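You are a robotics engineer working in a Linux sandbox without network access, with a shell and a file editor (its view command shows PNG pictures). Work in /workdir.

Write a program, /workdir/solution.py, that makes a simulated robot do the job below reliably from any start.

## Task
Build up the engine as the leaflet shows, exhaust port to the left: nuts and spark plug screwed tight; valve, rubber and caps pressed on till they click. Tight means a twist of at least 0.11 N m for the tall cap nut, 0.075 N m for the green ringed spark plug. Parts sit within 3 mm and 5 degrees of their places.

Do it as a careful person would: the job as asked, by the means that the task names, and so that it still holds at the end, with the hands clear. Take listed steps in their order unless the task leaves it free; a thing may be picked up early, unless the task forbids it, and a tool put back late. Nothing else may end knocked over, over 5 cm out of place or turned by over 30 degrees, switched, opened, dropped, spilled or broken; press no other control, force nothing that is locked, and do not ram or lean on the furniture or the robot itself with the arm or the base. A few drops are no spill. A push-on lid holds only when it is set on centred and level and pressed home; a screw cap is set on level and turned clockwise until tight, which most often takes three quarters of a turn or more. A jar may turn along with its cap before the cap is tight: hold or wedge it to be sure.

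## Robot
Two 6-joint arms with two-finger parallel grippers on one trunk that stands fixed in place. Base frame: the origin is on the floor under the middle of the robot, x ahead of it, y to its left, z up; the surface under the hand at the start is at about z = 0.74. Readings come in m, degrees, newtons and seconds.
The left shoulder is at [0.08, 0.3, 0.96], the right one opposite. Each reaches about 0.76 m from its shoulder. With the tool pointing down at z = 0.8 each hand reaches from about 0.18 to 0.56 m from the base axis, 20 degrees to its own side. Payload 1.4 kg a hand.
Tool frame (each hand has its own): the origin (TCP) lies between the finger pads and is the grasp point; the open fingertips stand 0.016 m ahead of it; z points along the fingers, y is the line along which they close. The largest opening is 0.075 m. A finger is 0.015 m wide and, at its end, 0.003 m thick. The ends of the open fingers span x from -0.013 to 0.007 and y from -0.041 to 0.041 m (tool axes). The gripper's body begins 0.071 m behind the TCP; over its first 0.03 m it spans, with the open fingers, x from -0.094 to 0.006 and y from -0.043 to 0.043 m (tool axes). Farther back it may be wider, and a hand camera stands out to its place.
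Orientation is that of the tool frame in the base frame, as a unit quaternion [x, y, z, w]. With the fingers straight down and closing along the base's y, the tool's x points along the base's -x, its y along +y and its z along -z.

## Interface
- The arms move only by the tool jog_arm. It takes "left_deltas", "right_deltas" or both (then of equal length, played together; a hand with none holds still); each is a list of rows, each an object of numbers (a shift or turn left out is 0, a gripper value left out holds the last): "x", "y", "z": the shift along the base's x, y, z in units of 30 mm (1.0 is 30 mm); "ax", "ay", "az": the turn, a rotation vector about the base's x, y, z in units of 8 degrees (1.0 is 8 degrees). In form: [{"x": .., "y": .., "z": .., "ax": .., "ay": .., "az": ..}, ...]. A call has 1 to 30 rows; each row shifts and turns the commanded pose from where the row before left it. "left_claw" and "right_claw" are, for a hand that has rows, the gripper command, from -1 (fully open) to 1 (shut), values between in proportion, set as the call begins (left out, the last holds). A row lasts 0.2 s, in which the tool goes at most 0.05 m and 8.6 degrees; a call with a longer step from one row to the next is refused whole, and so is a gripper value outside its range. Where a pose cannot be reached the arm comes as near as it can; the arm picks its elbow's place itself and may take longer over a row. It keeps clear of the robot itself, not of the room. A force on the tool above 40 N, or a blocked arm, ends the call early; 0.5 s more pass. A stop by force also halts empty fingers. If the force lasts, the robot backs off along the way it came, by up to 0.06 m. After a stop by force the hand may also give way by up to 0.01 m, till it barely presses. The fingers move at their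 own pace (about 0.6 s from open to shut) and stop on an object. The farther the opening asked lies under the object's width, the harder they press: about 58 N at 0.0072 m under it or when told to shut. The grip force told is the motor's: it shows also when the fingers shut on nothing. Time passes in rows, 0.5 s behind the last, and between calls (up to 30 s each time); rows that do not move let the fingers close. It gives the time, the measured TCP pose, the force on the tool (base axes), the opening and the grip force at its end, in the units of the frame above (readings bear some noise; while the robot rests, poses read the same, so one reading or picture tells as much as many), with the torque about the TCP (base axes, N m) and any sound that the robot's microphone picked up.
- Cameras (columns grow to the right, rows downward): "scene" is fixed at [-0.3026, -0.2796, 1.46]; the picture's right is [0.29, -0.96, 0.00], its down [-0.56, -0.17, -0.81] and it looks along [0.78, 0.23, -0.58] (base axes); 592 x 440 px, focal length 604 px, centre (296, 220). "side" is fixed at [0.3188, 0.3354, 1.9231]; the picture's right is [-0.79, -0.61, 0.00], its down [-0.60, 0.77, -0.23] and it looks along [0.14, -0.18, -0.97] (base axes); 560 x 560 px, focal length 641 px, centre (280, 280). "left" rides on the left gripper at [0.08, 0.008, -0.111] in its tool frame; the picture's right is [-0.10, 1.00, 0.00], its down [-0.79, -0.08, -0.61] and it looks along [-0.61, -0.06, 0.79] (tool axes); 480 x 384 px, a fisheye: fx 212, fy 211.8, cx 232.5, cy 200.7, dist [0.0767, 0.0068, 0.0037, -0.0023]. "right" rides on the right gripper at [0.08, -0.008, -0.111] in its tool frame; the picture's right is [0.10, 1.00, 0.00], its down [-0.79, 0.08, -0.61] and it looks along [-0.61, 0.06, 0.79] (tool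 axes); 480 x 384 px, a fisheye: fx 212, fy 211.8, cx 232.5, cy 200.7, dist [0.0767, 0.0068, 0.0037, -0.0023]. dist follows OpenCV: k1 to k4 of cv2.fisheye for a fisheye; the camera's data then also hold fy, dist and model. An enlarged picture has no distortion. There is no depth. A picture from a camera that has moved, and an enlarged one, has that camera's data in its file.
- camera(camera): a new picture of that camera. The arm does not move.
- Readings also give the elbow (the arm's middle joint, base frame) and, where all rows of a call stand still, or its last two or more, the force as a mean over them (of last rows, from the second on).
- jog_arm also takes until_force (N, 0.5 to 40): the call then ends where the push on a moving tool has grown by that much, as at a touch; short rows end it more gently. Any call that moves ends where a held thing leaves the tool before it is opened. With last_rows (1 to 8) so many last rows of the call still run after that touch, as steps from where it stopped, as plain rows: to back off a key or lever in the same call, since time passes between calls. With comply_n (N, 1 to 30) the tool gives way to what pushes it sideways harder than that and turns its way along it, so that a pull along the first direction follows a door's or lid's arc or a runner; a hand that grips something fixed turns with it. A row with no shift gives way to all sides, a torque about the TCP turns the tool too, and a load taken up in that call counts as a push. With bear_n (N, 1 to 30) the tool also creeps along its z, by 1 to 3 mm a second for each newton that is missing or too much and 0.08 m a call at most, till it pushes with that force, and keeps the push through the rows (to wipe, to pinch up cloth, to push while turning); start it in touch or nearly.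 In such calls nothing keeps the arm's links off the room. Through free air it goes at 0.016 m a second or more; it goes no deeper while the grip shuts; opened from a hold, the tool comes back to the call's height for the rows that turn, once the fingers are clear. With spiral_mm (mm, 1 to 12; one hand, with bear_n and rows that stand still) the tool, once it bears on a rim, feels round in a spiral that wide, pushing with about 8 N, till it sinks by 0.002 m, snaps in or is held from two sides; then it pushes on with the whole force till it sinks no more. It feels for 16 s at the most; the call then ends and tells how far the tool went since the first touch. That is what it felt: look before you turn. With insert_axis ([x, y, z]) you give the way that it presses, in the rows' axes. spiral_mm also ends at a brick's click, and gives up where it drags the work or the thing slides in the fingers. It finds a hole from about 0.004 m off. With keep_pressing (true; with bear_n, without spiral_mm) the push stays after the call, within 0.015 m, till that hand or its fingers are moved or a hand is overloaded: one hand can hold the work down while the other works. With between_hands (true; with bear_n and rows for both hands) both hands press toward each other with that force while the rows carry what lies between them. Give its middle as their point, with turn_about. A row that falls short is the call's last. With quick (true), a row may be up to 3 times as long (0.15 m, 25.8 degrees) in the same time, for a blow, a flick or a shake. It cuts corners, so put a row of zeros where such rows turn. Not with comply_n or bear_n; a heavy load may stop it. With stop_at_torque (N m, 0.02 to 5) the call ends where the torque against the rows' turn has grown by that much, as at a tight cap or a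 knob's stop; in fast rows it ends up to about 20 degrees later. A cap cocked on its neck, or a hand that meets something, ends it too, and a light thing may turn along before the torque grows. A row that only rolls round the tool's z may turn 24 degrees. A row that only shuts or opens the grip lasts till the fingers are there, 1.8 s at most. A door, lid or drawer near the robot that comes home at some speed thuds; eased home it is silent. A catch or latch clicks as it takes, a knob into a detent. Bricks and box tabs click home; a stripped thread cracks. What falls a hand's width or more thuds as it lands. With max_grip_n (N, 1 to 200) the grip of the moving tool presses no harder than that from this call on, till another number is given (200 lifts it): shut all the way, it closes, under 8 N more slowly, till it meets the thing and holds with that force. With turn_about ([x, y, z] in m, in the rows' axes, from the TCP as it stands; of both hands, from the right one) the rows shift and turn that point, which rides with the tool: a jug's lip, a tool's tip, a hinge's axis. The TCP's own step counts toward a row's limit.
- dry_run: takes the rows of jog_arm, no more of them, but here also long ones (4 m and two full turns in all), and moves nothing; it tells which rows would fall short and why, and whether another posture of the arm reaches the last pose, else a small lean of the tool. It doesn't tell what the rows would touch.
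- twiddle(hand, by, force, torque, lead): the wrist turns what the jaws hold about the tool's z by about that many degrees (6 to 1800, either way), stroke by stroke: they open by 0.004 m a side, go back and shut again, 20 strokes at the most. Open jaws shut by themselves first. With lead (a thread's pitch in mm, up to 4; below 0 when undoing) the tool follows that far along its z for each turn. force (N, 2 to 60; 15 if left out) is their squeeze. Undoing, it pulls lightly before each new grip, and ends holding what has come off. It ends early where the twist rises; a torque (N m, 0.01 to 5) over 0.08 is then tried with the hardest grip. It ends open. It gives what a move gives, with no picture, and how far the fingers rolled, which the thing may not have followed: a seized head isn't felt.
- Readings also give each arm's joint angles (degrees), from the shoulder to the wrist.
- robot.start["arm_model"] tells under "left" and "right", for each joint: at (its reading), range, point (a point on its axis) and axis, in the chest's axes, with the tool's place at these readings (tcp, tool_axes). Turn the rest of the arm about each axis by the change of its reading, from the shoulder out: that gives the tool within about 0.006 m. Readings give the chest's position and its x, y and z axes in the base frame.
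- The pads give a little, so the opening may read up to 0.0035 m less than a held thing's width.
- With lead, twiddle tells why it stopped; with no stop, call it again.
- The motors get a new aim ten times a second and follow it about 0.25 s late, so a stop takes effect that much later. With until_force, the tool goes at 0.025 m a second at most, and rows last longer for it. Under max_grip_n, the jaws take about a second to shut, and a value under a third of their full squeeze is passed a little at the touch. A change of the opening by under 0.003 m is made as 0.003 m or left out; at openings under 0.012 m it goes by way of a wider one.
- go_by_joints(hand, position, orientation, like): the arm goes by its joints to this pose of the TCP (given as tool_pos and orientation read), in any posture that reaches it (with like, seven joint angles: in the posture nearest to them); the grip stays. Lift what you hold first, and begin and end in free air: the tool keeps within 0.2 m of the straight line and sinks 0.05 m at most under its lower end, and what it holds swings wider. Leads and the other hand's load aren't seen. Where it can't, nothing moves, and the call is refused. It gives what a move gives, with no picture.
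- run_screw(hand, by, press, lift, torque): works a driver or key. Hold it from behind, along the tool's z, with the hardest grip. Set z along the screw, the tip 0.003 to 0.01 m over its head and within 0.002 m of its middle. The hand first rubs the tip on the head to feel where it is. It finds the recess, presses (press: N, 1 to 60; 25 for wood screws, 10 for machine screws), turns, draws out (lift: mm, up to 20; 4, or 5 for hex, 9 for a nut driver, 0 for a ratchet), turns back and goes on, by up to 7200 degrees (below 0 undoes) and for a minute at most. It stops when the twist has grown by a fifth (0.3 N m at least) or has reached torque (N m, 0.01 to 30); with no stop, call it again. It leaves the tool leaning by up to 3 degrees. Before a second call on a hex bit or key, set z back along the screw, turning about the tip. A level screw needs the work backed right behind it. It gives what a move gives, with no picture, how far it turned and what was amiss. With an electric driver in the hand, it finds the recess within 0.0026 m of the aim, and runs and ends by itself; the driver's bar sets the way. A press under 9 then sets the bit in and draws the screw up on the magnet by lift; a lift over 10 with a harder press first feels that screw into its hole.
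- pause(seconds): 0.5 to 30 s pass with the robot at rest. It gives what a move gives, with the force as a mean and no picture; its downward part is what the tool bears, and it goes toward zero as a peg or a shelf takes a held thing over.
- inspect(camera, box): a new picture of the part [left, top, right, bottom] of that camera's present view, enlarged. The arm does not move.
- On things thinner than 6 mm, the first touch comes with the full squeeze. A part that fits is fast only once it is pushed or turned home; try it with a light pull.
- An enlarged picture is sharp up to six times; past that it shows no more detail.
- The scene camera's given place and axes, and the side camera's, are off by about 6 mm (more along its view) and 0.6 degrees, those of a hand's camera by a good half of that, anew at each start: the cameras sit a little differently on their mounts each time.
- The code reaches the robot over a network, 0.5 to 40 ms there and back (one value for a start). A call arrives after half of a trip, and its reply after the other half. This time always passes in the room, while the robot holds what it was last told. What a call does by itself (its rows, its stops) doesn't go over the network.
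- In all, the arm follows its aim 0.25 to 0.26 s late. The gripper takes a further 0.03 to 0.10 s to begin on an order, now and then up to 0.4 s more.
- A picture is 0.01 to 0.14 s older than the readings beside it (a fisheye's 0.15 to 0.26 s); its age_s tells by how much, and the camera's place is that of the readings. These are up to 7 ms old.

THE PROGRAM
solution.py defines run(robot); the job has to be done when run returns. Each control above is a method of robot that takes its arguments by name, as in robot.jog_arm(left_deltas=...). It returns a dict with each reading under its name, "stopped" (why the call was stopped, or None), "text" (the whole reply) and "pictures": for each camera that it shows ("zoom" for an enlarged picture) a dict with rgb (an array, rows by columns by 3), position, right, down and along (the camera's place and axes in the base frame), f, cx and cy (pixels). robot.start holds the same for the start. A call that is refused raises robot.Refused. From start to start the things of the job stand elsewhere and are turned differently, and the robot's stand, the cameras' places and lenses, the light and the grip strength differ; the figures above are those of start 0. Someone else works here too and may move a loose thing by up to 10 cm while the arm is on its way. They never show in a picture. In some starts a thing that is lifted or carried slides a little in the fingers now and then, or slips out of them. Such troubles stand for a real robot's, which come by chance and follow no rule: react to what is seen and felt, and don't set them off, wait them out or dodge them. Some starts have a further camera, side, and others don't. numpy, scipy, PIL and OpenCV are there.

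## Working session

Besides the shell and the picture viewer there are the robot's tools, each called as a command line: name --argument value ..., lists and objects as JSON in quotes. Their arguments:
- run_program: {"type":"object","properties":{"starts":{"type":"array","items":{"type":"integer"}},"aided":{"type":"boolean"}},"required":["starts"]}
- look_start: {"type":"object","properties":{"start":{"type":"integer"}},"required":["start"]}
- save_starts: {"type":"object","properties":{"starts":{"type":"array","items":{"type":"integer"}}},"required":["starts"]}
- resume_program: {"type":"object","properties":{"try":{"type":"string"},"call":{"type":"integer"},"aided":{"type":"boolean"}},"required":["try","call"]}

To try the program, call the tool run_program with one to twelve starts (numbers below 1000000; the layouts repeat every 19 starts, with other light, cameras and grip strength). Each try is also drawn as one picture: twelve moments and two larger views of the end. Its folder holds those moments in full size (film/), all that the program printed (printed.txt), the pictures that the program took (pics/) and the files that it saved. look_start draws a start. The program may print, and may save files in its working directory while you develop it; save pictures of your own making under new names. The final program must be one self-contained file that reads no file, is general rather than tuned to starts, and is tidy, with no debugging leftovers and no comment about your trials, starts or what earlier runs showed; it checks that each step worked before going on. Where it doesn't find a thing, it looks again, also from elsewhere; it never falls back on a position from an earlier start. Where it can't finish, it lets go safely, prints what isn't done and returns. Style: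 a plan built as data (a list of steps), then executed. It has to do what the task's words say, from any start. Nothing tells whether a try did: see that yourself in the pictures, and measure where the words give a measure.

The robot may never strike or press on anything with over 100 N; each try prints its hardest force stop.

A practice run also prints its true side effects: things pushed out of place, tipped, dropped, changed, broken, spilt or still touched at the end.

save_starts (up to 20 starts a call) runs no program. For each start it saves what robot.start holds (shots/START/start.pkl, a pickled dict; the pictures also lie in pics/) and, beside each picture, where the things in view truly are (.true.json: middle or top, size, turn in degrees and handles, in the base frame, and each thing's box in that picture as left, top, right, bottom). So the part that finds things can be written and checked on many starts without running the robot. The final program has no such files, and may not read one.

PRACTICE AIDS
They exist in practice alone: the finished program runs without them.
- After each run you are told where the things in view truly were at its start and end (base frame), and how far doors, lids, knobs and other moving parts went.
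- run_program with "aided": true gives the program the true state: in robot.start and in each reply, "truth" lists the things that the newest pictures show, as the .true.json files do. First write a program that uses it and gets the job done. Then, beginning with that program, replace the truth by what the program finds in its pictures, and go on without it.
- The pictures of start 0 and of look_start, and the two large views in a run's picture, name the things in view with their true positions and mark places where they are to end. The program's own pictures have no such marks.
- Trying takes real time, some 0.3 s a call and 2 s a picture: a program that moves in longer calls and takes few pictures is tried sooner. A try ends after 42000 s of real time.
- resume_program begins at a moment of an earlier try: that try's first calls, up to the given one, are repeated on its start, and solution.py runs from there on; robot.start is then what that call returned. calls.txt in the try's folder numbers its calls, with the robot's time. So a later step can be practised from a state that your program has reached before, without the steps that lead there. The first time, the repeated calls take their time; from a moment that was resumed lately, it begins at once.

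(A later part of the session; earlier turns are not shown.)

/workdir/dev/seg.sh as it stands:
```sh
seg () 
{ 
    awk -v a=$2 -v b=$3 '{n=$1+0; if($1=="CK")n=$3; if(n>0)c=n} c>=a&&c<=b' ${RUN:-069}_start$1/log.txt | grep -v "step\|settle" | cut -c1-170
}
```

```bash
cd /workdir; cat src/g_parts.py
```

```text
# ---------------------------------------------------------------- the parts, and how they may be held

ANY_LEAN, ALL_ROUND, STEEP = range(-96, 102, 6), range(-176, 181, 8), range(-24, 66, 6)


def pinch(centre, across, width, reach, leans, cost=0.0):
    """Holds that close along a line through a part (mm), with the fingertips reaching so far past it.

    A lean is the tool's angle from the part's axis; above zero the hand's camera is on the low side."""
    holds = []
    for lean in leans:
        R = stance(heading(across) - math.pi / 2, lean * DEG)
        position = np.array(centre) - R @ [min(2.4 - 0.8 * reach, 0), 0, 16 - reach]
        holds.append((pose(position * MM, R), width * MM, cost))
    return holds


def round_pinch(height, width, reach, cost=0.0, leans=ANY_LEAN):
    return pinch((0, 0, height), Y, width, reach, leans, cost)


def end_pinch(length, reach):
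    """Holds on the two ends of a part that lies."""
    middle = Z * length / 2
    return [(about(middle * MM, rot(X * way * math.pi / 2)) @ T, width, cost)
            for T, width, cost in pinch(middle, Y, length, reach, [0], 0.3) for way in (1, -1)]


def blade_span(R, line, height):
    """Where a finger's two edges are along a level line, so high over its lowest corner, and that corner's z (mm)."""
    blade = np.array([(FINGER_EDGE, 0, -59), (FINGER_EDGE, 0, 16)] + [(x, 0, z) for z, x in FINGER[:, :2]]) @ R.T
    along, z = blade @ line, blade[:, 2]
    low = z.argmin()
    return [np.interp(z[low] + height, z[edge], along[edge]) for edge in (slice(low, None, -1), slice(low, None))], z[low]


def disc_pinch(width, depth, leans, cost):
    """Holds on the rim of a disc, with the fingers' lowest corner so deep under its lower face (mm)."""
    holds = []
    for lean in leans:
        R = stance(0.0, lean * DEG)
        ends, lowest = blade_span(R, X, depth + 1.25)
        holds.append((pose(np.array([-np.mean(ends), 0, -depth - lowest]) * MM, R), width * MM, cost))
    return holds


def fin_pinch(x, end):
    """Holds on the end of one of the head's fins, which stands at this x and reaches to this y (mm)."""
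    return [(shifted(turn(Z, math.pi / 2) @ T, np.array([x, overlap - end, 0]) * MM), width, cost)
            for overlap, height, cost in ((11, 13.5, 0), (7, 13.5, 0.8), (11, 17, 1))
            for T, width, _ in disc_pinch(3, -height, range(30, 66, 3), 0)]


def wall_pinch(bore, outside, top, depth, sides, leans, wedging=0.0):
    """Holds with one finger in a bore and one outside, their lowest corner so deep under the top (mm).

    The finger is a blade whose middle slants by 21 degrees; the further that is from upright, the more the bore's
    rim wedges it out."""
    holds = []
    for side, way, lean in itertools.product(sides, (1, -1), leans):
        out = compass(side * DEG)
        R = stance(heading(way * out) - math.pi / 2, lean * DEG)
        ends, lowest = blade_span(R, np.cross(out, Z), depth)
        inner = math.sqrt(bore ** 2 - ((ends[0] - ends[1]) / 2) ** 2)
        position = out * (inner + outside) / 2 - np.cross(out, Z) * np.mean(ends) + Z * (top - depth - lowest)
        slant = abs(lean - 21)
        holds.append((pose(position * MM, R), (outside - inner) * MM, slant / 60 + wedging * max(slant - 12, 0) ** 2))
    return holds


def gasket_pinch(bore, outside):
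    """Holds on the wall of a gasket: deep ones for the rack, and shallow ones in case it lies on the bare bench."""
    shallow = wall_pinch(bore, outside, 0.75, 0, [0], range(-12, 40, 6))
    return wall_pinch(bore, outside, 0.75, 5.5, [0], STEEP) + [(T, width, 12 + cost) for T, width, cost in shallow]


def tipped(shape, tilt, spin=0.0):
    """The pose of a shape that is spun, then tipped over by so many degrees, and set down on the origin."""
    R = rot(Y * tilt * DEG) @ rot(Z * spin * DEG)
    return pose([*-(R @ shape.middle)[:2], -(shape.corners @ R[2]).min()], R)


MARGINS = (7 * MM, 4.5 * MM, 3 * MM)


class Sort:
    """A sort of thing: its shape, how many turns about z leave it the same (0 if round), and its colours.

    It may lie in each of its rests (tilt and spin), or lean on something at one of its slants. With a lift,
    it may lie that much higher, on something that it hides. After each of its twin turns it looks much the same.
    If it lies in none of these ways, it is looked for at each of its tilts."""

    def __init__(self, name, shape, order, hues, count=1, rests=((0, 0),), slants=(), lift=0.0, twins=(),
                 tilts=range(12, 181, 12)):
        self.name, self.shape, self.order, self.hues, self.count, self.lift = name, shape, order, hues, count, lift
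        self.rests = [tipped(shape, *rest) for rest in rests]
        self.twins = [about(shape.middle * Z, rot(np.array(twin) * DEG)) for twin in twins]
        self.slants, self.tilts = [tipped(shape, tilt, 30) for tilt in slants], tilts

    def turned(self, rest, step):
        order = self.order if abs(rest[2, 2]) > 0.99 else 1
        return [turn(Z, yaw) @ rest for yaw in (np.arange(0, 2 * math.pi / order - 0.01, step) if order else [0.0])]


class Kind(Sort):
    """A sort of part. Its frame has z up as it sits in the engine, and the origin at its lower end.

    Its drags are holds that serve only to slide it over the bench. From its plain match on, a fit is beyond doubt."""

    def __init__(self, name, shape, order, hues, holds, grip, weight=0.0, drags=(), plain=0.72, **more):
        super().__init__(name, shape, order, hues, **more)
        self.grip, self.weight, self.plain = grip, weight, plain
        self.spins = poses_of(np.zeros(3), turns(2, np.arange(order or 24) * 2 * math.pi / (order or 24)))
        self.ups = np.vstack([(rest @ self.spins)[:, 2, :3] for rest in self.rests])
        self.holds, self.widths, self.costs = (np.array(column) for column in zip(*holds, *drags))
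        self.drags = np.arange(len(self.holds)) >= len(holds)
        balls = hand_balls(self.widths.min() + 2 * MARGINS[-1])
        ways = np.array([rot(X * a) @ (x, 0, z) for a in (-0.5, -0.1, 0.1, 0.5) for x, z in polygon(1.0, 72)])
        self.extremes = balls[np.unique((ways @ balls[:, :3].T + balls[:, 3]).argmax(1))]


GREY, YELLOW, WOOD = ["grey"], ["yellow", "wood"], ["wood"]
SLANTS, SLIGHT, UP_TO_LEVEL = (66, 78, 102, 114, 126), range(6, 31, 6), range(10, 91, 10)
QUARTERS, FLIP = [90 * Z, 180 * Z, 270 * Z], [180 * X]

BLOCK = Sort("block", block_shape(), 1, WOOD, twins=QUARTERS)
BOARD = Sort("board", board_shape(), 1, WOOD, twins=[180 * Z])
RACK = Sort("rack", rack_shape(), 2, WOOD)
LEAFLET = Sort("leaflet", leaflet_shape(), 1, GREY)

OIL_CAP = Kind("oil cap", oil_cap_shape(), 0, YELLOW,
               round_pinch(17, 26, 5, 0, ALL_ROUND) + round_pinch(14.5, 26, 3, 0.8, ALL_ROUND) + end_pinch(24.2, 3), 40,
               rests=[(0, 0), (180, 0), (90, 0), (62, 0)], twins=FLIP)
VALVE = Kind("valve", valve_shape(), 2, GREY,
             pinch((0, 0, 30.5), Y, 48, 4, ANY_LEAN) + pinch((0, 0, 30.5), X, 44, 4, ANY_LEAN, 0.3)
             + [hold for a in range(0, 180, 15) for hold in pinch((0, 0, 41), compass(a * DEG), 26, 3, STEEP, 0.5)],
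             40, rests=[(0, 0), (52.4, 0), (72.9, 90), (180, 0)], twins=[90 * Z])
RUBBER = Kind("rubber", rubber_shape(), 0, GREY, round_pinch(21, 36.7, 7) + round_pinch(15, 36.7, 3, 0.5, ALL_ROUND), 30,
              rests=[(0, 0), (180, 0), (90, 0)], twins=FLIP)
DOWEL = Kind("dowel", dowel_shape(), 0, GREY, round_pinch(10.5, 10, 4.5) + round_pinch(10, 10, 2, 0.6, ALL_ROUND)
             + end_pinch(16, 2), 40,
             count=2, rests=[(0, 0), (90, 0)], tilts=UP_TO_LEVEL)
BASE_GASKET = Kind("base gasket", gasket_shape(86, 26.6, 5.4, "green"), 4, ["green"],
                   gasket_pinch(26.6, 43), 20, plain=0.82, lift=0.014, tilts=SLIGHT)
BARREL = Kind("barrel", barrel_shape(True), 1, GREY,
              wall_pinch(21.2, 47, 74, 13.5, range(0, 360, 90), range(0, 61, 3), 0.04)
              + wall_pinch(21.2, 61.5, 74, 13.5, range(45, 360, 90), range(0, 61, 3), 0.04), 200, 6.3,
              twins=QUARTERS, tilts=SLIGHT)
HEAD_GASKET = Kind("head gasket", gasket_shape(80, 22, 4, "copper"), 4, ["copper"],
                   gasket_pinch(22, 40), 20, plain=0.86, lift=0.014, tilts=SLIGHT)
HEAD = Kind("head", head_shape(), 2, GREY, pinch((0, 0, 27), X, 33.2, 9, STEEP), 200, 3.0, twins=[90 * Z], tilts=SLIGHT,
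            drags=fin_pinch(0, 46) + fin_pinch(43, 40) + fin_pinch(-43, 40))
WASHER = Kind("washer", washer_shape(), 0, YELLOW, disc_pinch(16, 3.5, STEEP, 0) + disc_pinch(16, 1.5, STEEP, 0.4)
              + disc_pinch(16, -0.4, STEEP, 1.2), 40, count=4, tilts=UP_TO_LEVEL[:5])
NUT = Kind("nut", nut_shape(), 0, GREY, round_pinch(19, 15, 3) + round_pinch(13, 15, 2.5, 0.5, ALL_ROUND)
           + round_pinch(6, 15, 2.5, 0.8, ALL_ROUND) + end_pinch(26, 2), 40,
           count=4, rests=[(0, 0), (90, 30)], slants=SLANTS, twins=FLIP)
PLUG = Kind("plug", plug_shape(), 0, GREY, round_pinch(46, 12, 4) + round_pinch(56, 12, 3, 0.6, ALL_ROUND)
            + round_pinch(24.5, 23, 3, 0.6, ALL_ROUND), 200,
            rests=[(90, 30), (98, 30)], slants=(0, 20, 40, *SLANTS))
PLUG_CAP = Kind("plug cap", plug_cap_shape(), 0, ["scarlet", "red"], round_pinch(27, 21, 5) + round_pinch(18, 21, 3, 0.5, ALL_ROUND)
                + end_pinch(46, 3), 40,
                rests=[(0, 0), (90, 0)], slants=SLANTS, twins=FLIP)

QUARTER_TURNS = poses_of(np.zeros(3), turns(2, np.arange(4) * math.pi / 2))
BARE_BARREL, PORT_HEIGHT = barrel_shape(False), 0.038
PORT_WALL = np.array([(-x, y, z) for x in range(51, 64, 3) for y, z in polygon(15, 30)]) * MM + PORT_HEIGHT * Z

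# How a part is screwed: the fingers take it so high, reach so far past its axis and rise so far to clear it (mm),
# open so wide and grip so hard; it sinks by its pitch at each turn, and it is tight when they feel this much more
# twist than before.
Thread = collections.namedtuple("Thread", "height reach rise opening grip pitch twist")
THREADS = {NUT: Thread(22, 3.5, 16, 0.026, 22, 1.05 * MM, 0.11), PLUG: Thread(48, 4, 28, 0.028, 30, 1.05 * MM, 0.09)}
STRIDE = 7.5 * DEG
PRESS_OPENINGS = {VALVE: 0.019, RUBBER: 0.028}
STRADDLE = 0.016
ATTEMPTS = 8


class Part(Body):
    fuzz = 0.8

    def __init__(self, kind, T):
        super().__init__(kind.name, kind.shape, T)
        self.kind, self.fitted, self.shunned, self.sure = kind, False, 0.0, True

    def place(self, T):
        self.T = T.copy() if self.parent is None else inv(self.parent.world()) @ T

    def over(self, T):
        """A pose for it, but spun as it is now if it is round."""
        return T if self.kind.order else pose(T[:3, 3], swing(self.world()[:3, 2], T[:3, 2]) @ self.world()[:3, :3])

    def spun_to(self, T):
        """Its pose in its parent's frame, but spun like another such pose if it is round."""
        return self.T if self.kind.order else pose(self.T[:3, 3], swing(T[:3, 2], self.T[:3, 2]) @ T[:3, :3])

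    def spun(self, motions):
        """These motions, and for a six-sided part also those that spin it."""
        T = self.world()
        spins = (0, 15, 30, 45) if self.kind in (NUT, PLUG) else (0,)
        return [motion @ about(T[:3, 3], rot(T[:3, 2] * a * DEG)) for motion in motions for a in spins]

    def rested(self, room, within=14 * DEG):
        """Its pose, but set down flat on what is under it if it nearly is."""
        ups = self.kind.ups @ self.T[:3, :3].T
        up = ups[ups[:, 2].argmax()]
        T = room.dropped(self.shape, about(self.centre(), swing(up, Z)) @ self.T)
        return T if angle(up, Z) < within and abs(apply(T, self.shape.middle) - self.centre())[2] < 6 * MM else self.T

    def hand_over(self, parent):
        self.T = self.world() if parent is None else inv(parent.world()) @ self.world()
        self.parent = parent


# ---------------------------------------------------------------- planning a move

HOVER = 0.035
REGRASP_COST = 2.5
SPAN = np.repeat([1, 0.04], 3)  # weights that make one length of a shift and a turn


def exit_way(T):
    """The most upward way in the plane of the fingers."""
    return unit(Z - T[..., 2:3, 1] * T[..., :3, 1])


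def strain(q, room):
    """How awkward these postures are."""
    cost = 2 * np.exp(-np.maximum(room, 0) / (8 * DEG)) + 0.1 * (q[:, 5] / 1.5) ** 2 + 0.15 * (q[:, 4] - math.pi / 2) ** 2
    return np.where(room > 2 * DEG, cost, np.inf)


def skews_by(yaws, rolls):
    return np.array([about(0.012 * Z, rot(np.array([a, 0, b]) * DEG)) for a in yaws for b in rolls])


STRAIGHT, ASKEW = skews_by([0], [0]), skews_by(range(-45, 46, 15), range(-30, 31, 15))


class Station:
    """The ways in which one arm can hold a part at one pose, and what each costs.

    With skews, the fingers may close askew, so that the part has to turn to them. If the arm has the part
    already, that hold is the only one."""

    def __init__(self, arm, part, T, rise=HOVER, taking=True, extra=None, skews=STRAIGHT, dragging=False):
        self.arm, self.part, self.kind, self.T, self.rise, self.taking = arm, part, part.kind, T, rise, taking
        kind = part.kind
        self.holds, self.widths, self.leeway = kind.holds, kind.widths, 0.0
        costs = np.where(kind.drags == dragging, kind.costs + part.shunned, np.inf)
        if arm.load is part:
            self.holds, self.widths, costs, self.leeway = inv(part.T)[None], [arm.opening + MM], np.zeros(1), 1.0 * MM
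        self.spins, self.skews = np.repeat(kind.spins, len(skews), 0), np.tile(skews, (len(kind.spins), 1, 1))
        self.askew = np.linalg.norm(rotvec(self.skews[:, :3, :3]), axis=1)
        self.costs, self.openings = np.full((2, len(self.holds), len(self.spins)), [[[np.inf]], [[0.0]]])
        for chunk in np.array_split(np.arange(len(self.holds)), self.costs.size // 10000 + 1):
            poses = self.tool(chunk[:, None], np.arange(len(self.spins)))
            low = (poses[..., 2, :3] @ kind.extremes[:, :3].T - kind.extremes[:, 3]).min(-1)
            low += poses[..., 2, 3] - TABLE + self.leeway
            able = (low > 0) & (np.abs(poses[..., 2, 1]) < 0.66) & (costs[chunk, None] < np.inf)
            poses, (holds, spins) = poses[able], np.nonzero(able)
            q, room = arm.linkage.readings(poses)
            room = np.minimum(room, arm.linkage.readings(poses_of(poses[:, :3, 3] + rise * exit_way(poses), poses[:, :3, :3]))[1])
            self.costs[chunk[holds], spins] = (strain(q, room) + np.exp(-low[able] / (1.5 * MM)) + 6 * poses[:, 2, 1] ** 2
                                               + (0 if extra is None else extra(arm, poses)))
        self.costs += costs[:, None] / 2 + self.askew / (12 * DEG)

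    def tool(self, hold, spin):
        """The hand's pose in a hold, with the part at one of its spins."""
        return self.T @ self.spins[spin] @ self.holds[hold] @ self.skews[spin]

    def screen(self):
        """Rule out at once the holds in which the hand is plainly inside something."""
        for hold, width in enumerate(self.widths):
            able = np.flatnonzero(np.isfinite(self.costs[hold]))
< truncated lines 277-287 >
....widths[hold])), [self.part], table=False),
                   self.arm.apart(path, self.arm.other.home) - 0.005)
        for margin in (11 * MM,) * int(askew) + MARGINS if self.taking else MARGINS[-1:]:
            opening = min(self.widths[hold] + 2 * margin, MOST_OPEN)
            balls = carried(T, hand_balls(opening))
            least = min(shut, self.arm.clearance(path, opening, [] if askew else [self.part], table=False)) + self.leeway
            if least > 0 and (balls[:, 2] - balls[:, 3]).min() + self.leeway > TABLE:
                cost = 2 * math.exp(-least / (2.5 * MM)) + self.taking * max(MARGINS[0] - margin, 0) * 120
                if cost < best:
                    best, self.openings[hold, spin] = cost, opening
            if least > 6 * MM or least < -9 * MM:
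                break
        if best < np.inf:
            arrival = self.arm.clearance(path[-1:], self.openings[hold, spin], [self.part], table=False)
            best += (1.5 if self.taking else 3) * self.hidden(T, rise) + 3 * math.exp(-arrival / (6 * MM))
        self.costs[hold, spin] += best
        self.openings[hold, spin] = max(self.openings[hold, spin], MM)

    def hidden(self, T, rise):
        """The share of the part that other things hide from the hand's camera, shortly before the hand is at a pose."""
        room, eye = self.arm.room, apply(T, self.arm.mount[:3, 3])
        ring = apply(self.T, self.kind.shape.middle) + level(polygon(0.5 * self.kind.shape.radius, 5), 0)
        covers = [body for body in room.bodies if body is not self.part] + [room.trunk]
        gate = max(norm(rise) - 0.022, 0) * unit(rise)
        sights = [(eye + rise, ring), (eye + 0.4 * rise, ring)] if self.taking else [(eye + gate, ring + gate)]
        return np.mean([~unhidden(*sight, covers) for sight in sights])

    def confirm(self, hold):
        """Check the best spin for a hold against the things round about. Tells whether it already was."""
        spin = int(self.costs[hold].argmin())
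        known = self.openings[hold, spin] > 0
        if not known:
            self.check(hold, spin)
        return known

    def cheapest(self):
        """The best of the holds; None if there is none."""
        while self.costs.min() < np.inf:
            hold = int(self.costs.min(1).argmin())
            if self.confirm(hold):
                return hold
        return None

    def best(self):
        """How the part that the arm has is best spun here; None if it cannot be brought here."""
        return None if self.cheapest() is None else self.kind.spins[self.costs.argmin()]


def awkwardness(arms, part, T):
    """What the best hold on a part would cost, if it lay at a pose."""
    stations = [Station(arm, part, T).screen() for arm in arms]
    return min([station.costs.min() for station in stations if station.cheapest() is not None], default=np.inf)


def fingertips(point, rolls=(0,)):
    """Poses of the hand in which the lowest edge of the fingertips is at a point."""
    R = stance(*(a.ravel() * DEG for a in np.meshgrid(range(0, 360, 15), range(0, 60, 6), rolls)))
    edge = (16 * Z - [FINGER_EDGE, 2.5, 0] * np.clip(4 * R[:, 2], -1, 1)) * MM
    return poses_of(point - (R @ edge[..., None])[..., 0], R)


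def steepness(poses):
    return 2 * (1 + poses[:, 2, 2])


def best_touch(arms, poses, costs, opening, skip, rise=HOVER, shift=np.zeros(3)):
    """The arm and the pose, out of these, that are the best for touching something and then going on by a shift."""
    options = []
    for arm in arms:
        ways = [rise * exit_way(poses), 0.5 * rise * exit_way(poses), 0, shift / 2, shift]
        q, room = arm.linkage.readings(np.array([poses_of(poses[:, :3, 3] + way, poses[:, :3, :3]) for way in ways]))
        cost = costs + strain(q[2], room.min(0))
        options += [(cost[k], arm, poses[k], q[:, k]) for k in np.flatnonzero(cost < np.inf)]
    best = np.inf, None, None
    for cost, arm, T, path in sorted(options, key=lambda option: option[0]):
        if cost > best[0]:
            break
        least = arm.clearance(path, opening, skip)
        if least > 0.3 * MM and cost + 2 * math.exp(-least / (2.5 * MM)) < best[0]:
            best = cost + 2 * math.exp(-least / (2.5 * MM)), arm, T
    return best[1:]


class Move:
    """One arm's way to take a part at one station and to put it down at another."""

    def __init__(self, source, target, hold):
        self.arm, self.final, self.hold, self.width = source.arm, not target.taking, hold, source.widths[hold]
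        first, second = (int(station.costs[hold].argmin()) for station in (source, target))
        self.grasp, self.skew = inv(source.T) @ source.tool(hold, first), source.skews[first]
        self.opening, self.drag = source.openings[hold, first], source.kind.drags[hold]
        self.goal = target.tool(hold, second) @ inv(self.grasp @ inv(self.skew))


def on_bench(room, points):
    local = apply(inv(room.engine.T), points)[..., :2]
    inside = (local > np.add(BENCH[0], 0.025)) & (local < np.subtract(BENCH[1], 0.025))
    return (points[..., 0] > 0.21) & inside.all(-1)


def free_spots(room, arms, part):
    """Places where a part may be put down: some for each arm, and some for both. Gaskets go on their rack."""
    racks = [body for body in room.bodies if part.kind.lift and getattr(body, "kind", None) is RACK]
    others = [body for body in room.bodies if body is not part and body not in racks]
    spots = [apply(rack.T, (x, 0, part.kind.lift)) for rack in racks for x in np.linspace(-0.075, 0.075, 7)]
    spots = [(spot, min(body.shape.gap(apply(inv(body.world()), spot[None]), np.zeros(1)) for body in others) - 0.05) for spot in spots]
    if any(free > 0 for _, free in spots):
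        return [(spot, free) for spot, free in spots if free > 0]
    grid = np.array(list(itertools.product(*(np.arange(a + 0.04, b - 0.04, 0.012) for a, b in zip(*BENCH)))))
    points = apply(room.engine.T, level(grid, 0))
    free = np.min([points @ wall[:3] + wall[3] for wall in room.walls] + [grid[:, 1] - BENCH[0][1] - 0.01], axis=0)
    for body in room.bodies:
        if body is not part:
            hull = ConvexHull(apply(body.world(), body.shape.corners)[:, :2]).equations
            free = np.minimum(free, (points[:, :2] @ hull[:, :2].T + hull[:, 2]).max(1))
    free -= part.shape.radius * 0.8
    reaches = [np.linalg.norm((points - arm.linkage.foot)[:, :2], axis=1) for arm in arms]
    unfit, spots = (free < 0.006) | (points[:, 0] < 0.2 + part.shape.radius), []
    for reach in [np.max(reaches, 0), *reaches] * 5:
        worth = np.where(unfit | (reach > 0.66), -np.inf, np.minimum(free, 0.04) / 0.04 - ((reach - 0.42) / 0.17) ** 2)
        if worth.max() > -np.inf:
            spots.append((points[worth.argmax()], free[worth.argmax()]))
            unfit |= np.linalg.norm(points - spots[-1][0], axis=1) < 0.045
    return spots


def stopovers(room, arms, part):
    """Poses in which a part may be left between two holds, each with its cost. One that stands on its head
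    may be let go so far tipped over that it falls on its side."""
    rests = part.kind.rests + [tipped(part.shape, 108)] * int(part.T[2, 2] < -0.9)
    for spot, free in free_spots(room, arms, part):
        for rest in rests:
            for T in part.kind.turned(rest, 30 * DEG):
                yield shifted(T, spot), REGRASP_COST + 2 * math.exp(-free / 0.015)


def way_down(arm):
    """The pose in which an arm best sets its load on the bench, however it holds it."""
    part, balls, options = arm.load, hand_balls(arm.opening + 2 * MARGINS[-1]), []
    for spot, free in free_spots(arm.room, [arm], part)[:6]:
        yaw, pitch, roll = (a.ravel() * DEG for a in np.meshgrid(range(-90, 91, 30), range(-30, 91, 8), range(-180, 180, 15)))
        T = poses_of(np.zeros(3), stance(heading(spot - arm.linkage.foot) + yaw, pitch, roll))
        load = T @ part.T
        lowest = (load[:, 2, :3] @ part.shape.corners.T).min(1) + load[:, 2, 3]
        fall = np.maximum(lowest - (T[:, 2, :3] @ balls[:, :3].T - balls[:, 3]).min(1), 0)
        T[:, :3, 3] = spot - (load @ np.r_[part.shape.middle, 1])[:, :3] * [1, 1, 0] + np.outer(fall - lowest, Z)
        tilt = np.arccos(np.minimum(load[:, 2, :3] @ part.kind.ups.T, 1).max(1))
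        cost = strain(*arm.linkage.readings(T)) + tilt / (8 * DEG) + fall / (3 * MM) + 2 * math.exp(-free / 0.015)
        options += [(cost[k], T[k]) for k in np.argsort(cost)[:60] if cost[k] < np.inf]
    for _, T in sorted(options, key=lambda option: option[0]):
        path, room = arm.linkage.readings(np.array([T, shifted(T, HOVER * Z)]))
        if room.min() > 2 * DEG and arm.clearance(path, arm.opening + 0.012, [part], table=False) > 2 * MM:
            return T @ part.T
    raise Trouble(f"there is no room to put the {part.name} down")


def cheapest_way(stations, tolls, goals, most):
    """The cheapest chain of moves from the first station of an arm to its goal, and its cost."""
    costs = np.array([[station.costs.min(1) for station in row] for row in stations])
    while True:
        rested, layers, ends = np.r_[0, np.full(len(tolls) - 1, np.inf)], [], []
        for _ in range(most):
            taken = rested[:, None] + costs
            put = (taken.min(1)[:, None] + costs).transpose(1, 0, 2).reshape(len(tolls), -1)
            ends.append(taken.min(1) + [goal.costs.min(1) for goal in goals])
            layers.append((taken.argmin(1), put.argmin(1)))
            rested = put.min(1) + tolls
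        if np.min(ends) == np.inf:
            return [], np.inf
        last, side, hold = np.unravel_index(np.argmin(ends), np.shape(ends))
        target, chain, sure = goals[side], [], True
        for layer in range(last, -1, -1):
            node = layers[layer][0][side, hold]
            chain.insert(0, (stations[side][node], target, hold))
            sure &= stations[side][node].confirm(hold) & target.confirm(hold)
            costs[side, node, hold] = stations[side][node].costs[hold].min()
            if target in stations[side]:
                costs[side, stations[side].index(target), hold] = target.costs[hold].min()
            if layer:
                side, hold = divmod(layers[layer - 1][1][node], costs.shape[2])
                target = stations[side][node]
        if sure:
            return [Move(*link) for link in chain], float(np.min(ends))


def plan_moves(arms, part, goals):
    """The moves that bring a part to a goal: at once if that is easy, else by putting it down on the way."""
    stations = [[Station(arm, part, part.T).screen()] for arm in arms]
    moves, cost = cheapest_way(stations, [np.inf], goals, 1)
    if cost > REGRASP_COST + 1.5:
        stops = [(T, toll) for T, toll in stopovers(arms[0].room, arms, part) if norm(gap(T, part.T) * SPAN) > 0.015]
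        tolls = [np.inf] + [toll for _, toll in stops]
        for arm, row in zip(arms, stations):
            row += [Station(arm, part, T) for T, _ in stops]
        moves, cost = cheapest_way(stations, tolls, goals, 4)
        if cost > 2 * REGRASP_COST + 3 and not part.shape.bore:
            for arm, row in zip(arms, stations):
                row[0] = Station(arm, part, part.T, skews=ASKEW).screen()
            moves, cost = cheapest_way(stations, tolls, goals, 4)
    return moves, cost


def plan_drag(arm, part):
    """The move by which an arm takes hold of a part to slide it, or None."""
    station = Station(arm, part, part.T, skews=skews_by(range(-42, 43, 7), range(-49, 50, 7)), dragging=True).screen()
    hold = station.cheapest()
    return None if hold is None else Move(station, station, hold)


def plan_rake(arms, part, tried):
    """The arm and the pose with which the fingertips rest on a part, and the shift that takes it into the open.

    Shifts like those that have been tried are the less likely to help."""
    room, skin, options = arms[0].room, carried(part.T, part.shape.skin), []
    top = np.r_[part.centre()[:2], skin[:, 2].max()]
    least = min(room.clearance(skin + [0, 0, MM, 0], [part], table=False), MM) - MM
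    for length, way in itertools.product((0.015, 0.025, 0.035, 0.05), level(polygon(1.0, 24), 0)):
        passed = skin + np.outer(np.linspace(0.2, 1, 5), np.r_[length * way, 0])[:, None] + [0, 0, MM, 0]
        T = room.dropped(part.shape, shifted(part.T, length * way))
        if room.clearance(passed, [part], table=False) > least and on_bench(room, T[:3, 3]):
            free = room.clearance(passed[-1], [part], table=False)
            cost = min(awkwardness(arms, part, T), 9) + 3 * math.exp(-free / 0.01) + 20 * length
            options.append((cost + sum(math.exp(-(angle(way, shift) / 0.3) ** 2) for shift in tried), length * way))
    poses = fingertips(top, range(-90, 91, 30))
    for _, shift in sorted(options, key=lambda option: option[0]):
        arm, T = best_touch(arms, poses, steepness(poses) + abs(poses[:, 2, 1]), 0.0, [part], shift=shift)
        if arm is not None:
            return arm, T, shift
    raise Trouble(f"no hand can get at the {part.name}")


def way_nearer(arm, part):
    """The motions that slide a part, which the hand has hold of, to an easy reach with its y towards the shoulder."""
    centre, shares, options = part.centre(), np.linspace(0, 1, 7)[1:], []
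    rim = np.c_[level(np.vstack([polygon(0.05, 12), [0, 0]]), -0.002), np.full(13, 0.013)]
    for length, way in itertools.product(np.arange(0.03, 0.26, 0.02), level(polygon(1.0, 36), 0)):
        out = centre + length * way - arm.linkage.foot
        balls = rim + np.c_[centre + length * np.outer(np.linspace(0.2, 1, 9), way), np.zeros(9)][:, None]
        free = arm.room.clearance(balls, [part], table=False) if norm(out[:2]) < 0.72 else -1
        for twist in np.arange(-90, 91, 10) * DEG if free > 0 else ():
            askew = wrap(heading(part.T[:3, 1]) + twist - heading(out), math.pi)
            cost = ((norm(out[:2]) - 0.52) / 0.07) ** 2 + (askew / 0.5) ** 2 + twist ** 2 + 4 * length
            options.append((cost + 3 * math.exp(-free / 0.012), length * way, twist))
    for _, shift, twist in sorted(options, key=lambda option: option[0]):
        motions = np.array([shifted(about(centre, rot(Z * twist * share)), shift * share) for share in shares])
        path, room = arm.postures(motions @ arm.hand.T)
        if room[0] > 0 and room[1:].min() > 4 * DEG and arm.clearance(path[1:], 0.02, [part], table=False) > 2 * MM:
            return motions
    raise Trouble(f"there is no room to slide the {part.name}")


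def plan_aside(arms, part):
    """The move that takes a part to a free spot, or None."""
    stations = [[Station(arm, part, part.T).screen()] for arm in arms]
    ways = [(toll, *cheapest_way(stations, [np.inf], [Station(arm, part, T) for arm in arms], 1))
            for T, toll in stopovers(arms[0].room, arms, part) if norm(T[:3, 3] - part.T[:3, 3]) > 0.06]
    moves = min(ways, key=lambda way: way[0] + way[2], default=(0, [], 0))[1]
    return moves[0] if moves else None
```

```bash
cd /workdir; cat src/i_plan.py src/j_job.py; cd runs; . ../dev/seg.sh; RUN=076 seg 92 2105 2190 | cut -c1-220
```

```text
# ---------------------------------------------------------------- the plan

# Each step puts a part on its seat, a point in the frame of the part that bears it. At each of its gates (heights
# over the seat) the part enters something: it is lined up to within its play, and lowered by a depth, or at least
# by enough; where it sticks, it is stirred under a push. The fingers take it so low over the seat, and then
# finish the work. Lengths are in mm, the push is in N.
Step = collections.namedtuple("Step", "kind bearer seat gates play depth enough push low finish")

PLAN = [
    Step(OIL_CAP, None, (140, -12, 77.8), [10.2], 0.6, 6, 1.3, 6, 0, "press"),
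    Step(VALVE, None, (86, 0, 62), [26], 0.8, 12, 6, 4, 0, "press"),
    Step(RUBBER, VALVE, (0, 0, 34), [10], 0.7, 7, 3.5, 9, 0, "press"),
    *[Step(DOWEL, None, (x, y, 87), [STUD_TOP - 87], 0.65, 7, 3, 3, 6, "drop") for x, y in STUDS[:2]],
    Step(BASE_GASKET, None, (0, 0, DECK), [STUD_TOP - DECK], 0.9, 7, 3, 2, 48, "aim"),
    Step(BARREL, None, (0, 0, 83.5), [STUD_TOP - 93.5, 48.7, 10], 1.0, 7, 3, 4, 0, "bed"),
    Step(HEAD_GASKET, None, (0, 0, 157.5), [STUD_TOP - 157.5], 0.55, 7, 3, 2, 6, "drop"),
    Step(HEAD, None, (0, 0, 159), [STUD_TOP - 159], 0.7, 7, 3, 4, 0, "bed"),
    *[Step(WASHER, None, (x, y, 171), [STUD_TOP - 171], 0.5, 4.5, 1.3, 3, 9.5, "drop") for x, y in STUDS],
    *[Step(NUT, None, (x, y, 173.5), [STUD_TOP - 173.5], 0.6, 6, 2, 3, 2, "screw") for x, y in STUDS],
    Step(PLUG, HEAD, (0, 0, 0), [12], 0.8, 6, 2, 3, 3, "screw"),
    Step(PLUG_CAP, PLUG, (0, 0, 40), [29], 0.7, 7, 3.5, 7, 0, "press"),
]


# ---------------------------------------------------------------- carrying the plan out

class Job(Fitter):
    """Does the steps of a plan, checks each, and tries again where one goes wrong."""

    def __init__(self, robot):
        super().__init__(robot)
        self.done, self.attempts, self.tried = 0, 0, []
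        self.part, self.worker, self.placed, self.clicks, self.raked = None, None, False, 0, []

    def seat(self, step, spin=np.eye(4), height=0.0):
        """The pose of a step's part, so many mm over its seat."""
        bearer = self.engine if step.bearer is None else self.things(step.bearer)[0]
        return pose(apply(bearer.world(), np.array(step.seat) * MM) + height * MM * Z, self.engine.T[:3, :3]) @ spin

    def goal(self, step, part, arm):
        """The station at which an arm fits a part."""
        point = self.seat(step)[:3, 3]

        def extra(arm, poses):
            cost = steepness(poses) * (step.finish == "press")
            for T in self.tried:
                cost += 2 * np.exp(-np.sum((poses[:, :3, :3] - T[:3, :3]) ** 2, (1, 2)) / 0.6)
            if step.kind in (DOWEL, NUT):
                cost += 1.5 * (unit(point - (poses @ arm.mount)[:, :3, 3])[:, 2] < -0.94)
            if step.kind is BARREL:
                cost[poses[:, 2, 2] > -math.cos(43 * DEG)] = np.inf
            if step.finish == "screw":
                cost += np.minimum(((np.arccos(-poses[:, 2, 2]) - 36 * DEG) / (25 * DEG)) ** 2 + (poses[:, 2, 0] > 0), 1.5)
                cost += sum(0.4 * (arm.linkage.readings(about(point, rot(-Z * a)) @ poses)[1] < 3 * DEG) for a in (0.7, 1.5))
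            return cost

        return Station(arm, part, self.seat(step, height=step.low), self.headroom(step), False, extra)

    def headroom(self, step):
        return (step.gates[0] - step.low) * MM + 0.02

    def moves(self, step, part):
        return plan_moves(self.arms, part, [self.goal(step, part, arm).screen() for arm in self.arms])

    # ---- getting a part into the hand

    def renew(self, part):
        """Have a close look at a loose part, and look for it if it has gone."""
        return self.look_at(part) or self.search(part.kind, part.centre())

    def choose(self, step):
        """The part to take next, which may be one that is in the way, and the move for it."""
        if not self.loose(step.kind):
            self.search(step.kind, None if self.part is None else self.part.centre())
        parts, options = self.loose(step.kind), []
        for part in sorted(parts, key=lambda one: (one is not self.part, norm(one.centre() - self.engine.centre()))):
            options.append((self.moves(step, part)[1] if len(parts) > 1 else 0, part))
            if options[-1][0] < 2 * REGRASP_COST + 2:
                break
        part = min(options, key=lambda option: option[0])[1]
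        self.part = self.renew(part)
        self.part.shunned = part.shunned
        better_seen = part.sure and not self.part.sure and plan_aside(self.arms, self.part)
        if better_seen:
            return self.part, better_seen
        moves, cost = self.moves(step, self.part)
        trace('plan', self.part.name, cost, describe(self, moves))
        arm = self.nearest_arm(self.part.centre())
        if step.kind.drags.any() and (not moves or cost > 4 and norm((self.part.centre() - arm.linkage.foot)[:2]) > 0.64):
            moves = [move for move in [plan_drag(arm, self.part)] if move] or moves
            trace('drag plan', describe(self, moves))
        if moves:
            return self.part, moves[0]
        return self.clear_way(step, self.part)

    def clear_way(self, step, part):
        """A loose part that keeps the hands from another, and the move that takes it aside; else that other and None."""
        others = [body for body in self.room.bodies if isinstance(getattr(body, "kind", None), Kind)
                  and not body.fitted and body is not part and norm(body.centre() - part.centre()) < 0.2]
        for other in sorted(others, key=lambda body: norm(body.centre() - part.centre()) - body.shape.radius):
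            self.room.bodies.remove(other)
            helps = self.moves(step, part)[0]
            self.room.bodies.append(other)
            if helps and plan_aside(self.arms, other):
                other = self.renew(other)
                move = plan_aside(self.arms, other)
                if move:
                    return other, move
        return part, None

    def make_room(self, plan):
        """Take those loose parts aside that will be out of reach once the tall parts of a plan are on."""
        tall = [Body("ghost", step.kind.shape, self.seat(step)) for step in plan if step.kind.weight]
        for part in self.loose(NUT) + self.loose(WASHER) + self.loose(PLUG) + self.loose(PLUG_CAP):
            bodies, now = self.room.bodies, awkwardness(self.arms, part, part.T)
            self.room.bodies = [body for body in bodies if body not in self.things(BARREL, HEAD)] + tall
            later = awkwardness(self.arms, part, part.T)
            self.room.bodies = bodies
            trace('room', part.name, now, later)
            if later > now + 3:
                part = self.renew(part)
                move = plan_aside(self.arms, part)
                if move:
                    self.take(move, part)
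                    self.put_down(move.arm, move.goal)

    def fetch(self, step):
        """Take a step's part, putting it down on the way where need be. Gives the arm and the part's spin."""
        for arm in self.arms:
            if arm.load is not None:
                arm.other.park()
                spin = self.goal(step, arm.load, arm).best() if self.examine_load(arm) else None
                if spin is not None:
                    return arm, spin
                self.put_down(arm)
        for _ in range(8):
            part, move = self.choose(step)
            if move is None:
                self.raked.append(self.rake(part, self.raked))
                continue
            try:
                seen = self.drag(move, part) if move.drag else self.take(move, part)
            except Trouble:
                holds = part.kind.holds
                part.shunned = part.shunned + np.exp(-np.sum((holds - holds[move.hold]) ** 2, (1, 2)) / 0.15)
                raise
            if move.drag:
                continue
            spin = self.goal(step, part, move.arm).best() if move.final and seen else None
            if spin is not None:
                return move.arm, spin
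            self.put_down(move.arm, None if move.final else move.goal)
        raise Trouble(f"no hold on the {step.kind.name} serves")

    # ---- putting it on

    def put_on(self, step, arm, spin):
        """Take the load to its seat and let it go there."""
        part, gate = arm.load, step.gates[0]
        for _ in range(3):
            hold = part.T
            high = self.seat(step, spin, gate + (45 if part.kind.weight else 22))
            arm.travel(arm.postures(high @ inv(hold))[0], rest=3)
            self.examine_load(arm)
            spin = spin @ inv(part.spun_to(hold)) @ part.T
            if norm(between(hold, part.spun_to(hold)) * SPAN) < 3 * MM:
                break
            spin = self.goal(step, part, arm).best()
            if spin is None:
                raise Trouble(f"the {part.name} has shifted in the fingers")
        way = [self.seat(step, spin, height) @ inv(part.T) for height in np.linspace(step.low, gate + 40, 4)]
        self.tried.append(way[0])
        self.watched = self.watch(arm, self.seat(step, spin, gate), arm.postures(np.array(way))[0])
        trace('watched', self.watched)
        for gate in step.gates:
            self.insert(arm, lambda: self.seat(step, spin, gate), step, gate != step.gates[0])
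        finish = {"drop": self.drop, "aim": self.aim, "bed": self.bed, "press": self.press, "screw": self.start}
        try:
            finish[step.finish](step, arm, spin)
        except Trouble as trouble:
            print(f"{part.name}: {trouble}")
        if step.finish == "press" and not self.clicked():
            if self.depth_in(arm, lambda: self.seat(step, spin, gate)) < step.enough * MM:
                raise Trouble(f"the {part.name} has not gone in")
        self.placed = True
        self.release(arm, max(self.headroom(step), HOVER))
        return arm

    def drop(self, step, arm, spin):
        if gap(self.seat(step), arm.load.world())[2] > (step.low + 3) * MM:
            self.bring_to(arm, self.seat(step, spin), step.low * MM)

    def aim(self, step, arm, spin):
        self.bring_to(arm, self.seat(step, spin), (step.low + 2) * MM)
        self.align(arm, lambda: self.seat(step, spin, step.low - 4), 0.55 * MM, 6)

    def bed(self, step, arm, spin):
        part = arm.load
        self.bring_to(arm, self.seat(step, spin), -2 * MM)
        for force in (3, 5, 7, 9):
            self.follow_load(arm, part.world()[:3, 3])
            trace('bed', G6(self.seat(step, spin), part.world()))
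            if self.standing(step, part) < 1.5 * MM:
                break
            arm.shake(part.centre(), 2 * MM, 4 * DEG, force + part.kind.weight / 2)

    def press(self, step, arm, spin):
        part = arm.load
        if gap(self.seat(step), part.world())[2] > 6 * MM:
            self.bring_to(arm, self.seat(step, spin), 2 * MM)
        arm.jaws(0, rows=3)
        for force in (12, 20, 28, 36):
            if self.clicked():
                break
            arm.press(part.world()[:3, 3], force)
            trace('press', force, self.room.clicks, G6(self.seat(step, spin), part.world()), said(arm.reply))

    def start(self, step, arm, spin):
        """Set the load on its thread, and give it a first turn if there is room for that."""
        part, point = arm.load, self.seat(step)[:3, 3]
        arm.sink(part.world()[:3, 3], 3 * MM)
        arm.other.park()
        poses = np.array([about(point, rot(-Z * k * STRIDE)) @ arm.hand.T for k in range(1, 9)])
        path, room = arm.postures(poses)
        room = np.minimum(room, arm.postures(poses_of(poses[:, :3, 3] + HOVER * exit_way(poses), poses[:, :3, :3]))[1])
        able = [left > 3 * DEG and arm.clearance(q[None], arm.opening + 0.008, [part]) > 2 * MM for q, left in zip(path, room)]
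        count = (able + [False]).index(False)
        trace('start', count * 7.5, G6(self.seat(step, spin), part.world()))
        if count:
            arm.follow(path[:count], rest=1, push=arm.leaning(-2 * Z, point))

    # ---- seeing that it is home

    def clicked(self):
        """Whether something has clicked home in this step."""
        return self.room.clicks > self.clicks

    def standing(self, step, part):
        """How high the highest point of a part's base is over its seat."""
        base = level(polygon(0.7 * part.shape.high[0], 8), 0)
        return float(apply(part.world(), base)[:, 2].max() - self.seat(step)[2, 3])

    def secure(self, step, arm):
        """See that the part which has been let go is home, and help it there if it is not."""
        part = self.part
        spin = min(part.kind.spins, key=lambda spin: norm(gap(self.seat(step, spin), part.world())[3:]))
        for force in (25, 35, 45, 55, None):
            if not self.locate(arm, part, self.hangs(step, spin)):
                self.placed = False
                raise Trouble(f"the {part.name} is not at its seat")
            if step.finish == "screw":
                if self.screw(part, self.seat(step), THREADS[part.kind]):
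                    return
                raise Trouble(f"the {part.name} is not tight")
            height = self.standing(step, part)
            trace('standing', height * 1000, self.clicked())
            if height < 2.5 * MM and (self.clicked() or step.finish != "press" or force is None):
                return
            if force is not None:
                arm = self.thumb(part, force) if step.finish == "press" else self.tamp(step, part, spin)
        raise Trouble(f"the {part.name} does not go home")

    def hangs(self, step, spin):
        """The seat, and the poses in which a part may hang over it."""
        if step.finish == "screw":
            return [self.seat(step, spin @ turn(Z, a * DEG), height) for height in (6, 3, 0, 9) for a in (0, 20, 40)]
        poses = [self.seat(step, spin, height) for height in (0, 4, 8, 11)]
        if step.kind.order == 4:
            across = self.engine.T[:3, :3] @ unit(X - Y)
            poses += [about(poses[1][:3, 3], rot(across * way * 7 * DEG)) @ self.seat(step, spin, 5.5) for way in (1, -1)]
        return poses

    def thumb(self, part, force):
        """Press on the top of a part with the fingertips."""
        top = part.shape.high[2] * Z
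        arm = self.touch(part, top, PRESS_OPENINGS.get(part.kind, 0.0))
        arm.press(apply(part.world(), top), force)
        trace('thumb', force, said(arm.reply))
        arm.lift(HOVER * Z, rest=3)
        return arm

    def tamp(self, step, part, spin):
        """Push a hanging part down and towards its place, with a finger on each side of the stud where it is highest."""
        seat, top = self.seat(step, spin), min(part.shape.high[2], 0.012 if part.kind is HEAD else 1)
        spots = [apply(inv(seat), self.place(x, y)) * [1, 1, 0] + top * Z for x, y in STUDS]
        spot = max((spot for spot in spots if norm(spot[:2]) < part.shape.radius), key=lambda spot: apply(part.world(), spot)[2])
        point, out = apply(part.world(), spot), unit((apply(seat, spot) - self.place(0, 0)) * [1, 1, 0])
        arm = self.touch(part, spot, STRADDLE if part.kind is not DOWEL else 0.008, lambda poses: 2 * (poses[:, :3, 1] @ out) ** 2)
        way = (apply(seat, spot) - point) * [1, 1, 0]
        way += MM * unit(way)
        path = arm.postures(np.array([shifted(arm.hand.T, way * share) for share in np.linspace(0.2, 1, 5)]))[0]
        arm.follow(path, push=arm.leaning(-1.5 * Z, point))
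        arm.play([arm.q])
        arm.lift(HOVER * Z, rest=3)
        arm.retreat()
        return arm

    # ---- the whole

    def persist(self, name, action, attempts):
        """Call an action till it goes through. Tells whether it did."""
        for _ in range(attempts):
            try:
                action()
                return True
            except (Trouble, self.robot.Refused, ValueError, IndexError, cv2.error) as trouble:
                print(f"{name}: {trouble}")
                troubled(self, trouble)
        return False

    def look_round(self):
        """Find the things on the bench, with a second look from nearer if any is missing."""
        self.recover()
        self.survey(self.bench_cells())
        if any(len(self.things(sort)) < sort.count for group in BIG_THINGS + SMALL_THINGS for sort in group):
            self.survey(self.bench_cells(), (0.26, 0.36))
        checkpoint(self, 'surveyed')

    def prepare(self):
        """Get ready for the plan. Tells whether that worked."""
        return all(self.persist("getting ready", stage, 3) for stage in (self.raise_hands, self.get_bearings, self.look_round))

    def attempt(self, step):
        """Go on with a step from wherever the last attempt has left it. Every other time, the part is taken afresh."""
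        self.attempts += 1
        self.recover(None if self.attempts % 2 else self.part)
        if step.kind is BARREL and self.attempts in (1, 3):
            self.make_room(PLAN)
        if not self.placed:
            self.worker = self.put_on(step, *self.fetch(step))
            checkpoint(self, 'placed ' + step.kind.name)
        self.secure(step, self.worker)

    def do(self, step):
        """Do one step, and count its part to the engine from then on. Tells whether that worked."""
        self.part, self.placed, self.worker, self.clicks = None, False, self.arms[0], self.room.clicks
        self.attempts, self.tried, self.raked = 0, [], []
        if not self.persist(step.kind.name, functools.partial(self.attempt, step), ATTEMPTS):
            return False
        T, seat = self.part.world(), self.seat(step)
        middle = (seat if step.finish == "screw" else T)[:2, 3]
        self.part.place(pose((*middle, seat[2, 3]), swing(T[:3, 2], Z) @ T[:3, :3]))
        self.part.hand_over(self.engine)
        self.part.fitted = True
        return True

    def work(self, plan):
        """Do the steps of a plan in their order, up to the first that fails."""
        while self.done < len(plan) and self.do(plan[self.done]):
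            self.done += 1
            checkpoint(self, f'done {self.done} {plan[self.done - 1].kind.name}')

    def stand_clear(self):
        """Set down whatever the hands still hold, and take them out of the way."""
        self.recover()
        for arm in self.arms:
            arm.park()


def run(robot):
    job = Job(robot)
    if job.prepare():
        job.work(PLAN)
    job.persist("standing clear", job.stand_clear, 4)
    left = [step.kind.name for step in PLAN[job.done:]]
    print(f"Not done: {', '.join(left)}." if left else "The engine is built up.")
2108   down [-0.17 -1.59 -2.17 -0.15  0.49 -0.18]
2109   twist 0.11 12.20 [-3.    0.9   2.27 -0.28  0.35  0.77]
2110   twist 0.12 12.20 [-2.75  1.65  2.48  0.25  0.22  0.95]
2116   down [ 3.52  0.7   5.16  0.67 -1.23  0.04]
2121   down [ 4.72  2.65  5.37  1.22 -1.58  0.11]
2126   down [-0.36 -0.43 -1.65  0.13  0.09 -0.14]
2127   twist 0.09 12.00 [-2.21  1.01  2.77 -0.1   0.1   0.81]
2128   twist 0.09 12.00 [-1.99  1.67  3.22 -0.07  0.2   0.81]
2130 lock right [0.35 0.28 0.74 0.73] [-2.98 -3.28 -7.39 -1.91  0.75 -0.4 ]
2131 gauge 0.11 [-3.98 -1.36  9.19] tilt 1.54 phase 50.62
2136   down [-0.2   0.85  0.25 -0.25  0.03 -0.04]
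2137   twist 0.09 0.00 [ 4.36  0.69  9.38  0.34 -1.6   0.08]
nut: the fingers have missed it in a stroke
CK call 2137 t 3283 cpu 372 trouble
2140 lock left [0. 0. 0. 0.] [0. 0. 0. 0. 0. 0.]
2144 lock left [0.93] [ 0.65 -0.7  -0.6  -0.19  0.35  0.1 ]
2145 locate nut [0.94 0.94 0.49 0.94 0.94 0.48 0.62 0.64 0.4  0.46 0.47 0.32] [-0.62  0.45 -1.52  0.08  0.02  0.78]
2145 stroke right 17 30.00
nut: the right arm did not get through
CK call 2149 t 3309 cpu 374 trouble
2150 lock left [0. 0. 0. 0.] [0. 0. 0. 0. 0. 0.]
2153 lock left [0.93] [ 0.85 -0.62 -0.95 -0.23  0.24  0.08]
2154 locate nut [0.93 0.94 0.49 0.93 0.94 0.47 0.66 0.66 0.4  0.51 0.51 0.35] [-0.04  0.01 -1.73 -0.08 -0.07  2.71]
2154 stroke right 17 30.00
nut: the right arm did not get through
CK call 2158 t 3331 cpu 375 trouble
2159 lock left [0. 0. 0. 0.] [0. 0. 0. 0. 0. 0.]
2162 lock left [0.93] [ 0.74 -0.51 -0.76 -0.22  0.31  0.16]
2163 locate nut [0.96 0.95 0.48 0.95 0.95 0.46 0.65 0.63 0.38 0.43 0.45 0.32] [-0.91  0.59 -1.97  0.03  0.04  2.46]
2163 stroke right 17 30.00
nut: the right arm did not get through
CK call 2167 t 3354 cpu 377 trouble
2168 lock left [0. 0. 0. 0.] [0. 0. 0. 0. 0. 0.]
2171 lock left [0.93] [ 2.07  1.76 -0.92 -0.22  0.29  0.41]
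2172 locate nut [0.93 0.93 0.48 0.93 0.93 0.46 0.65 0.65 0.41 0.48 0.48 0.35] [-0.2   0.07 -1.76 -0.05 -0.01  4.78]
2172 stroke right 17 30.00
nut: the right arm did not get through
CK call 2176 t 3376 cpu 379 trouble
2177 lock left [0. 0. 0. 0.] [0. 0. 0. 0. 0. 0.]
2180 lock left [0.93] [ 0.77 -0.75 -0.99 -0.22  0.31  0.11]
2181 locate nut [0.94 0.94 0.47 0.93 0.94 0.47 0.67 0.67 0.39 0.5  0.5  0.35] [-0.05 -0.03 -1.88  0.05  0.07  4.81]
2181 stroke right 17 30.00
nut: the right arm did not get through
CK call 2185 t 3398 cpu 381 trouble
FAILED [(16, 'nut')]
```

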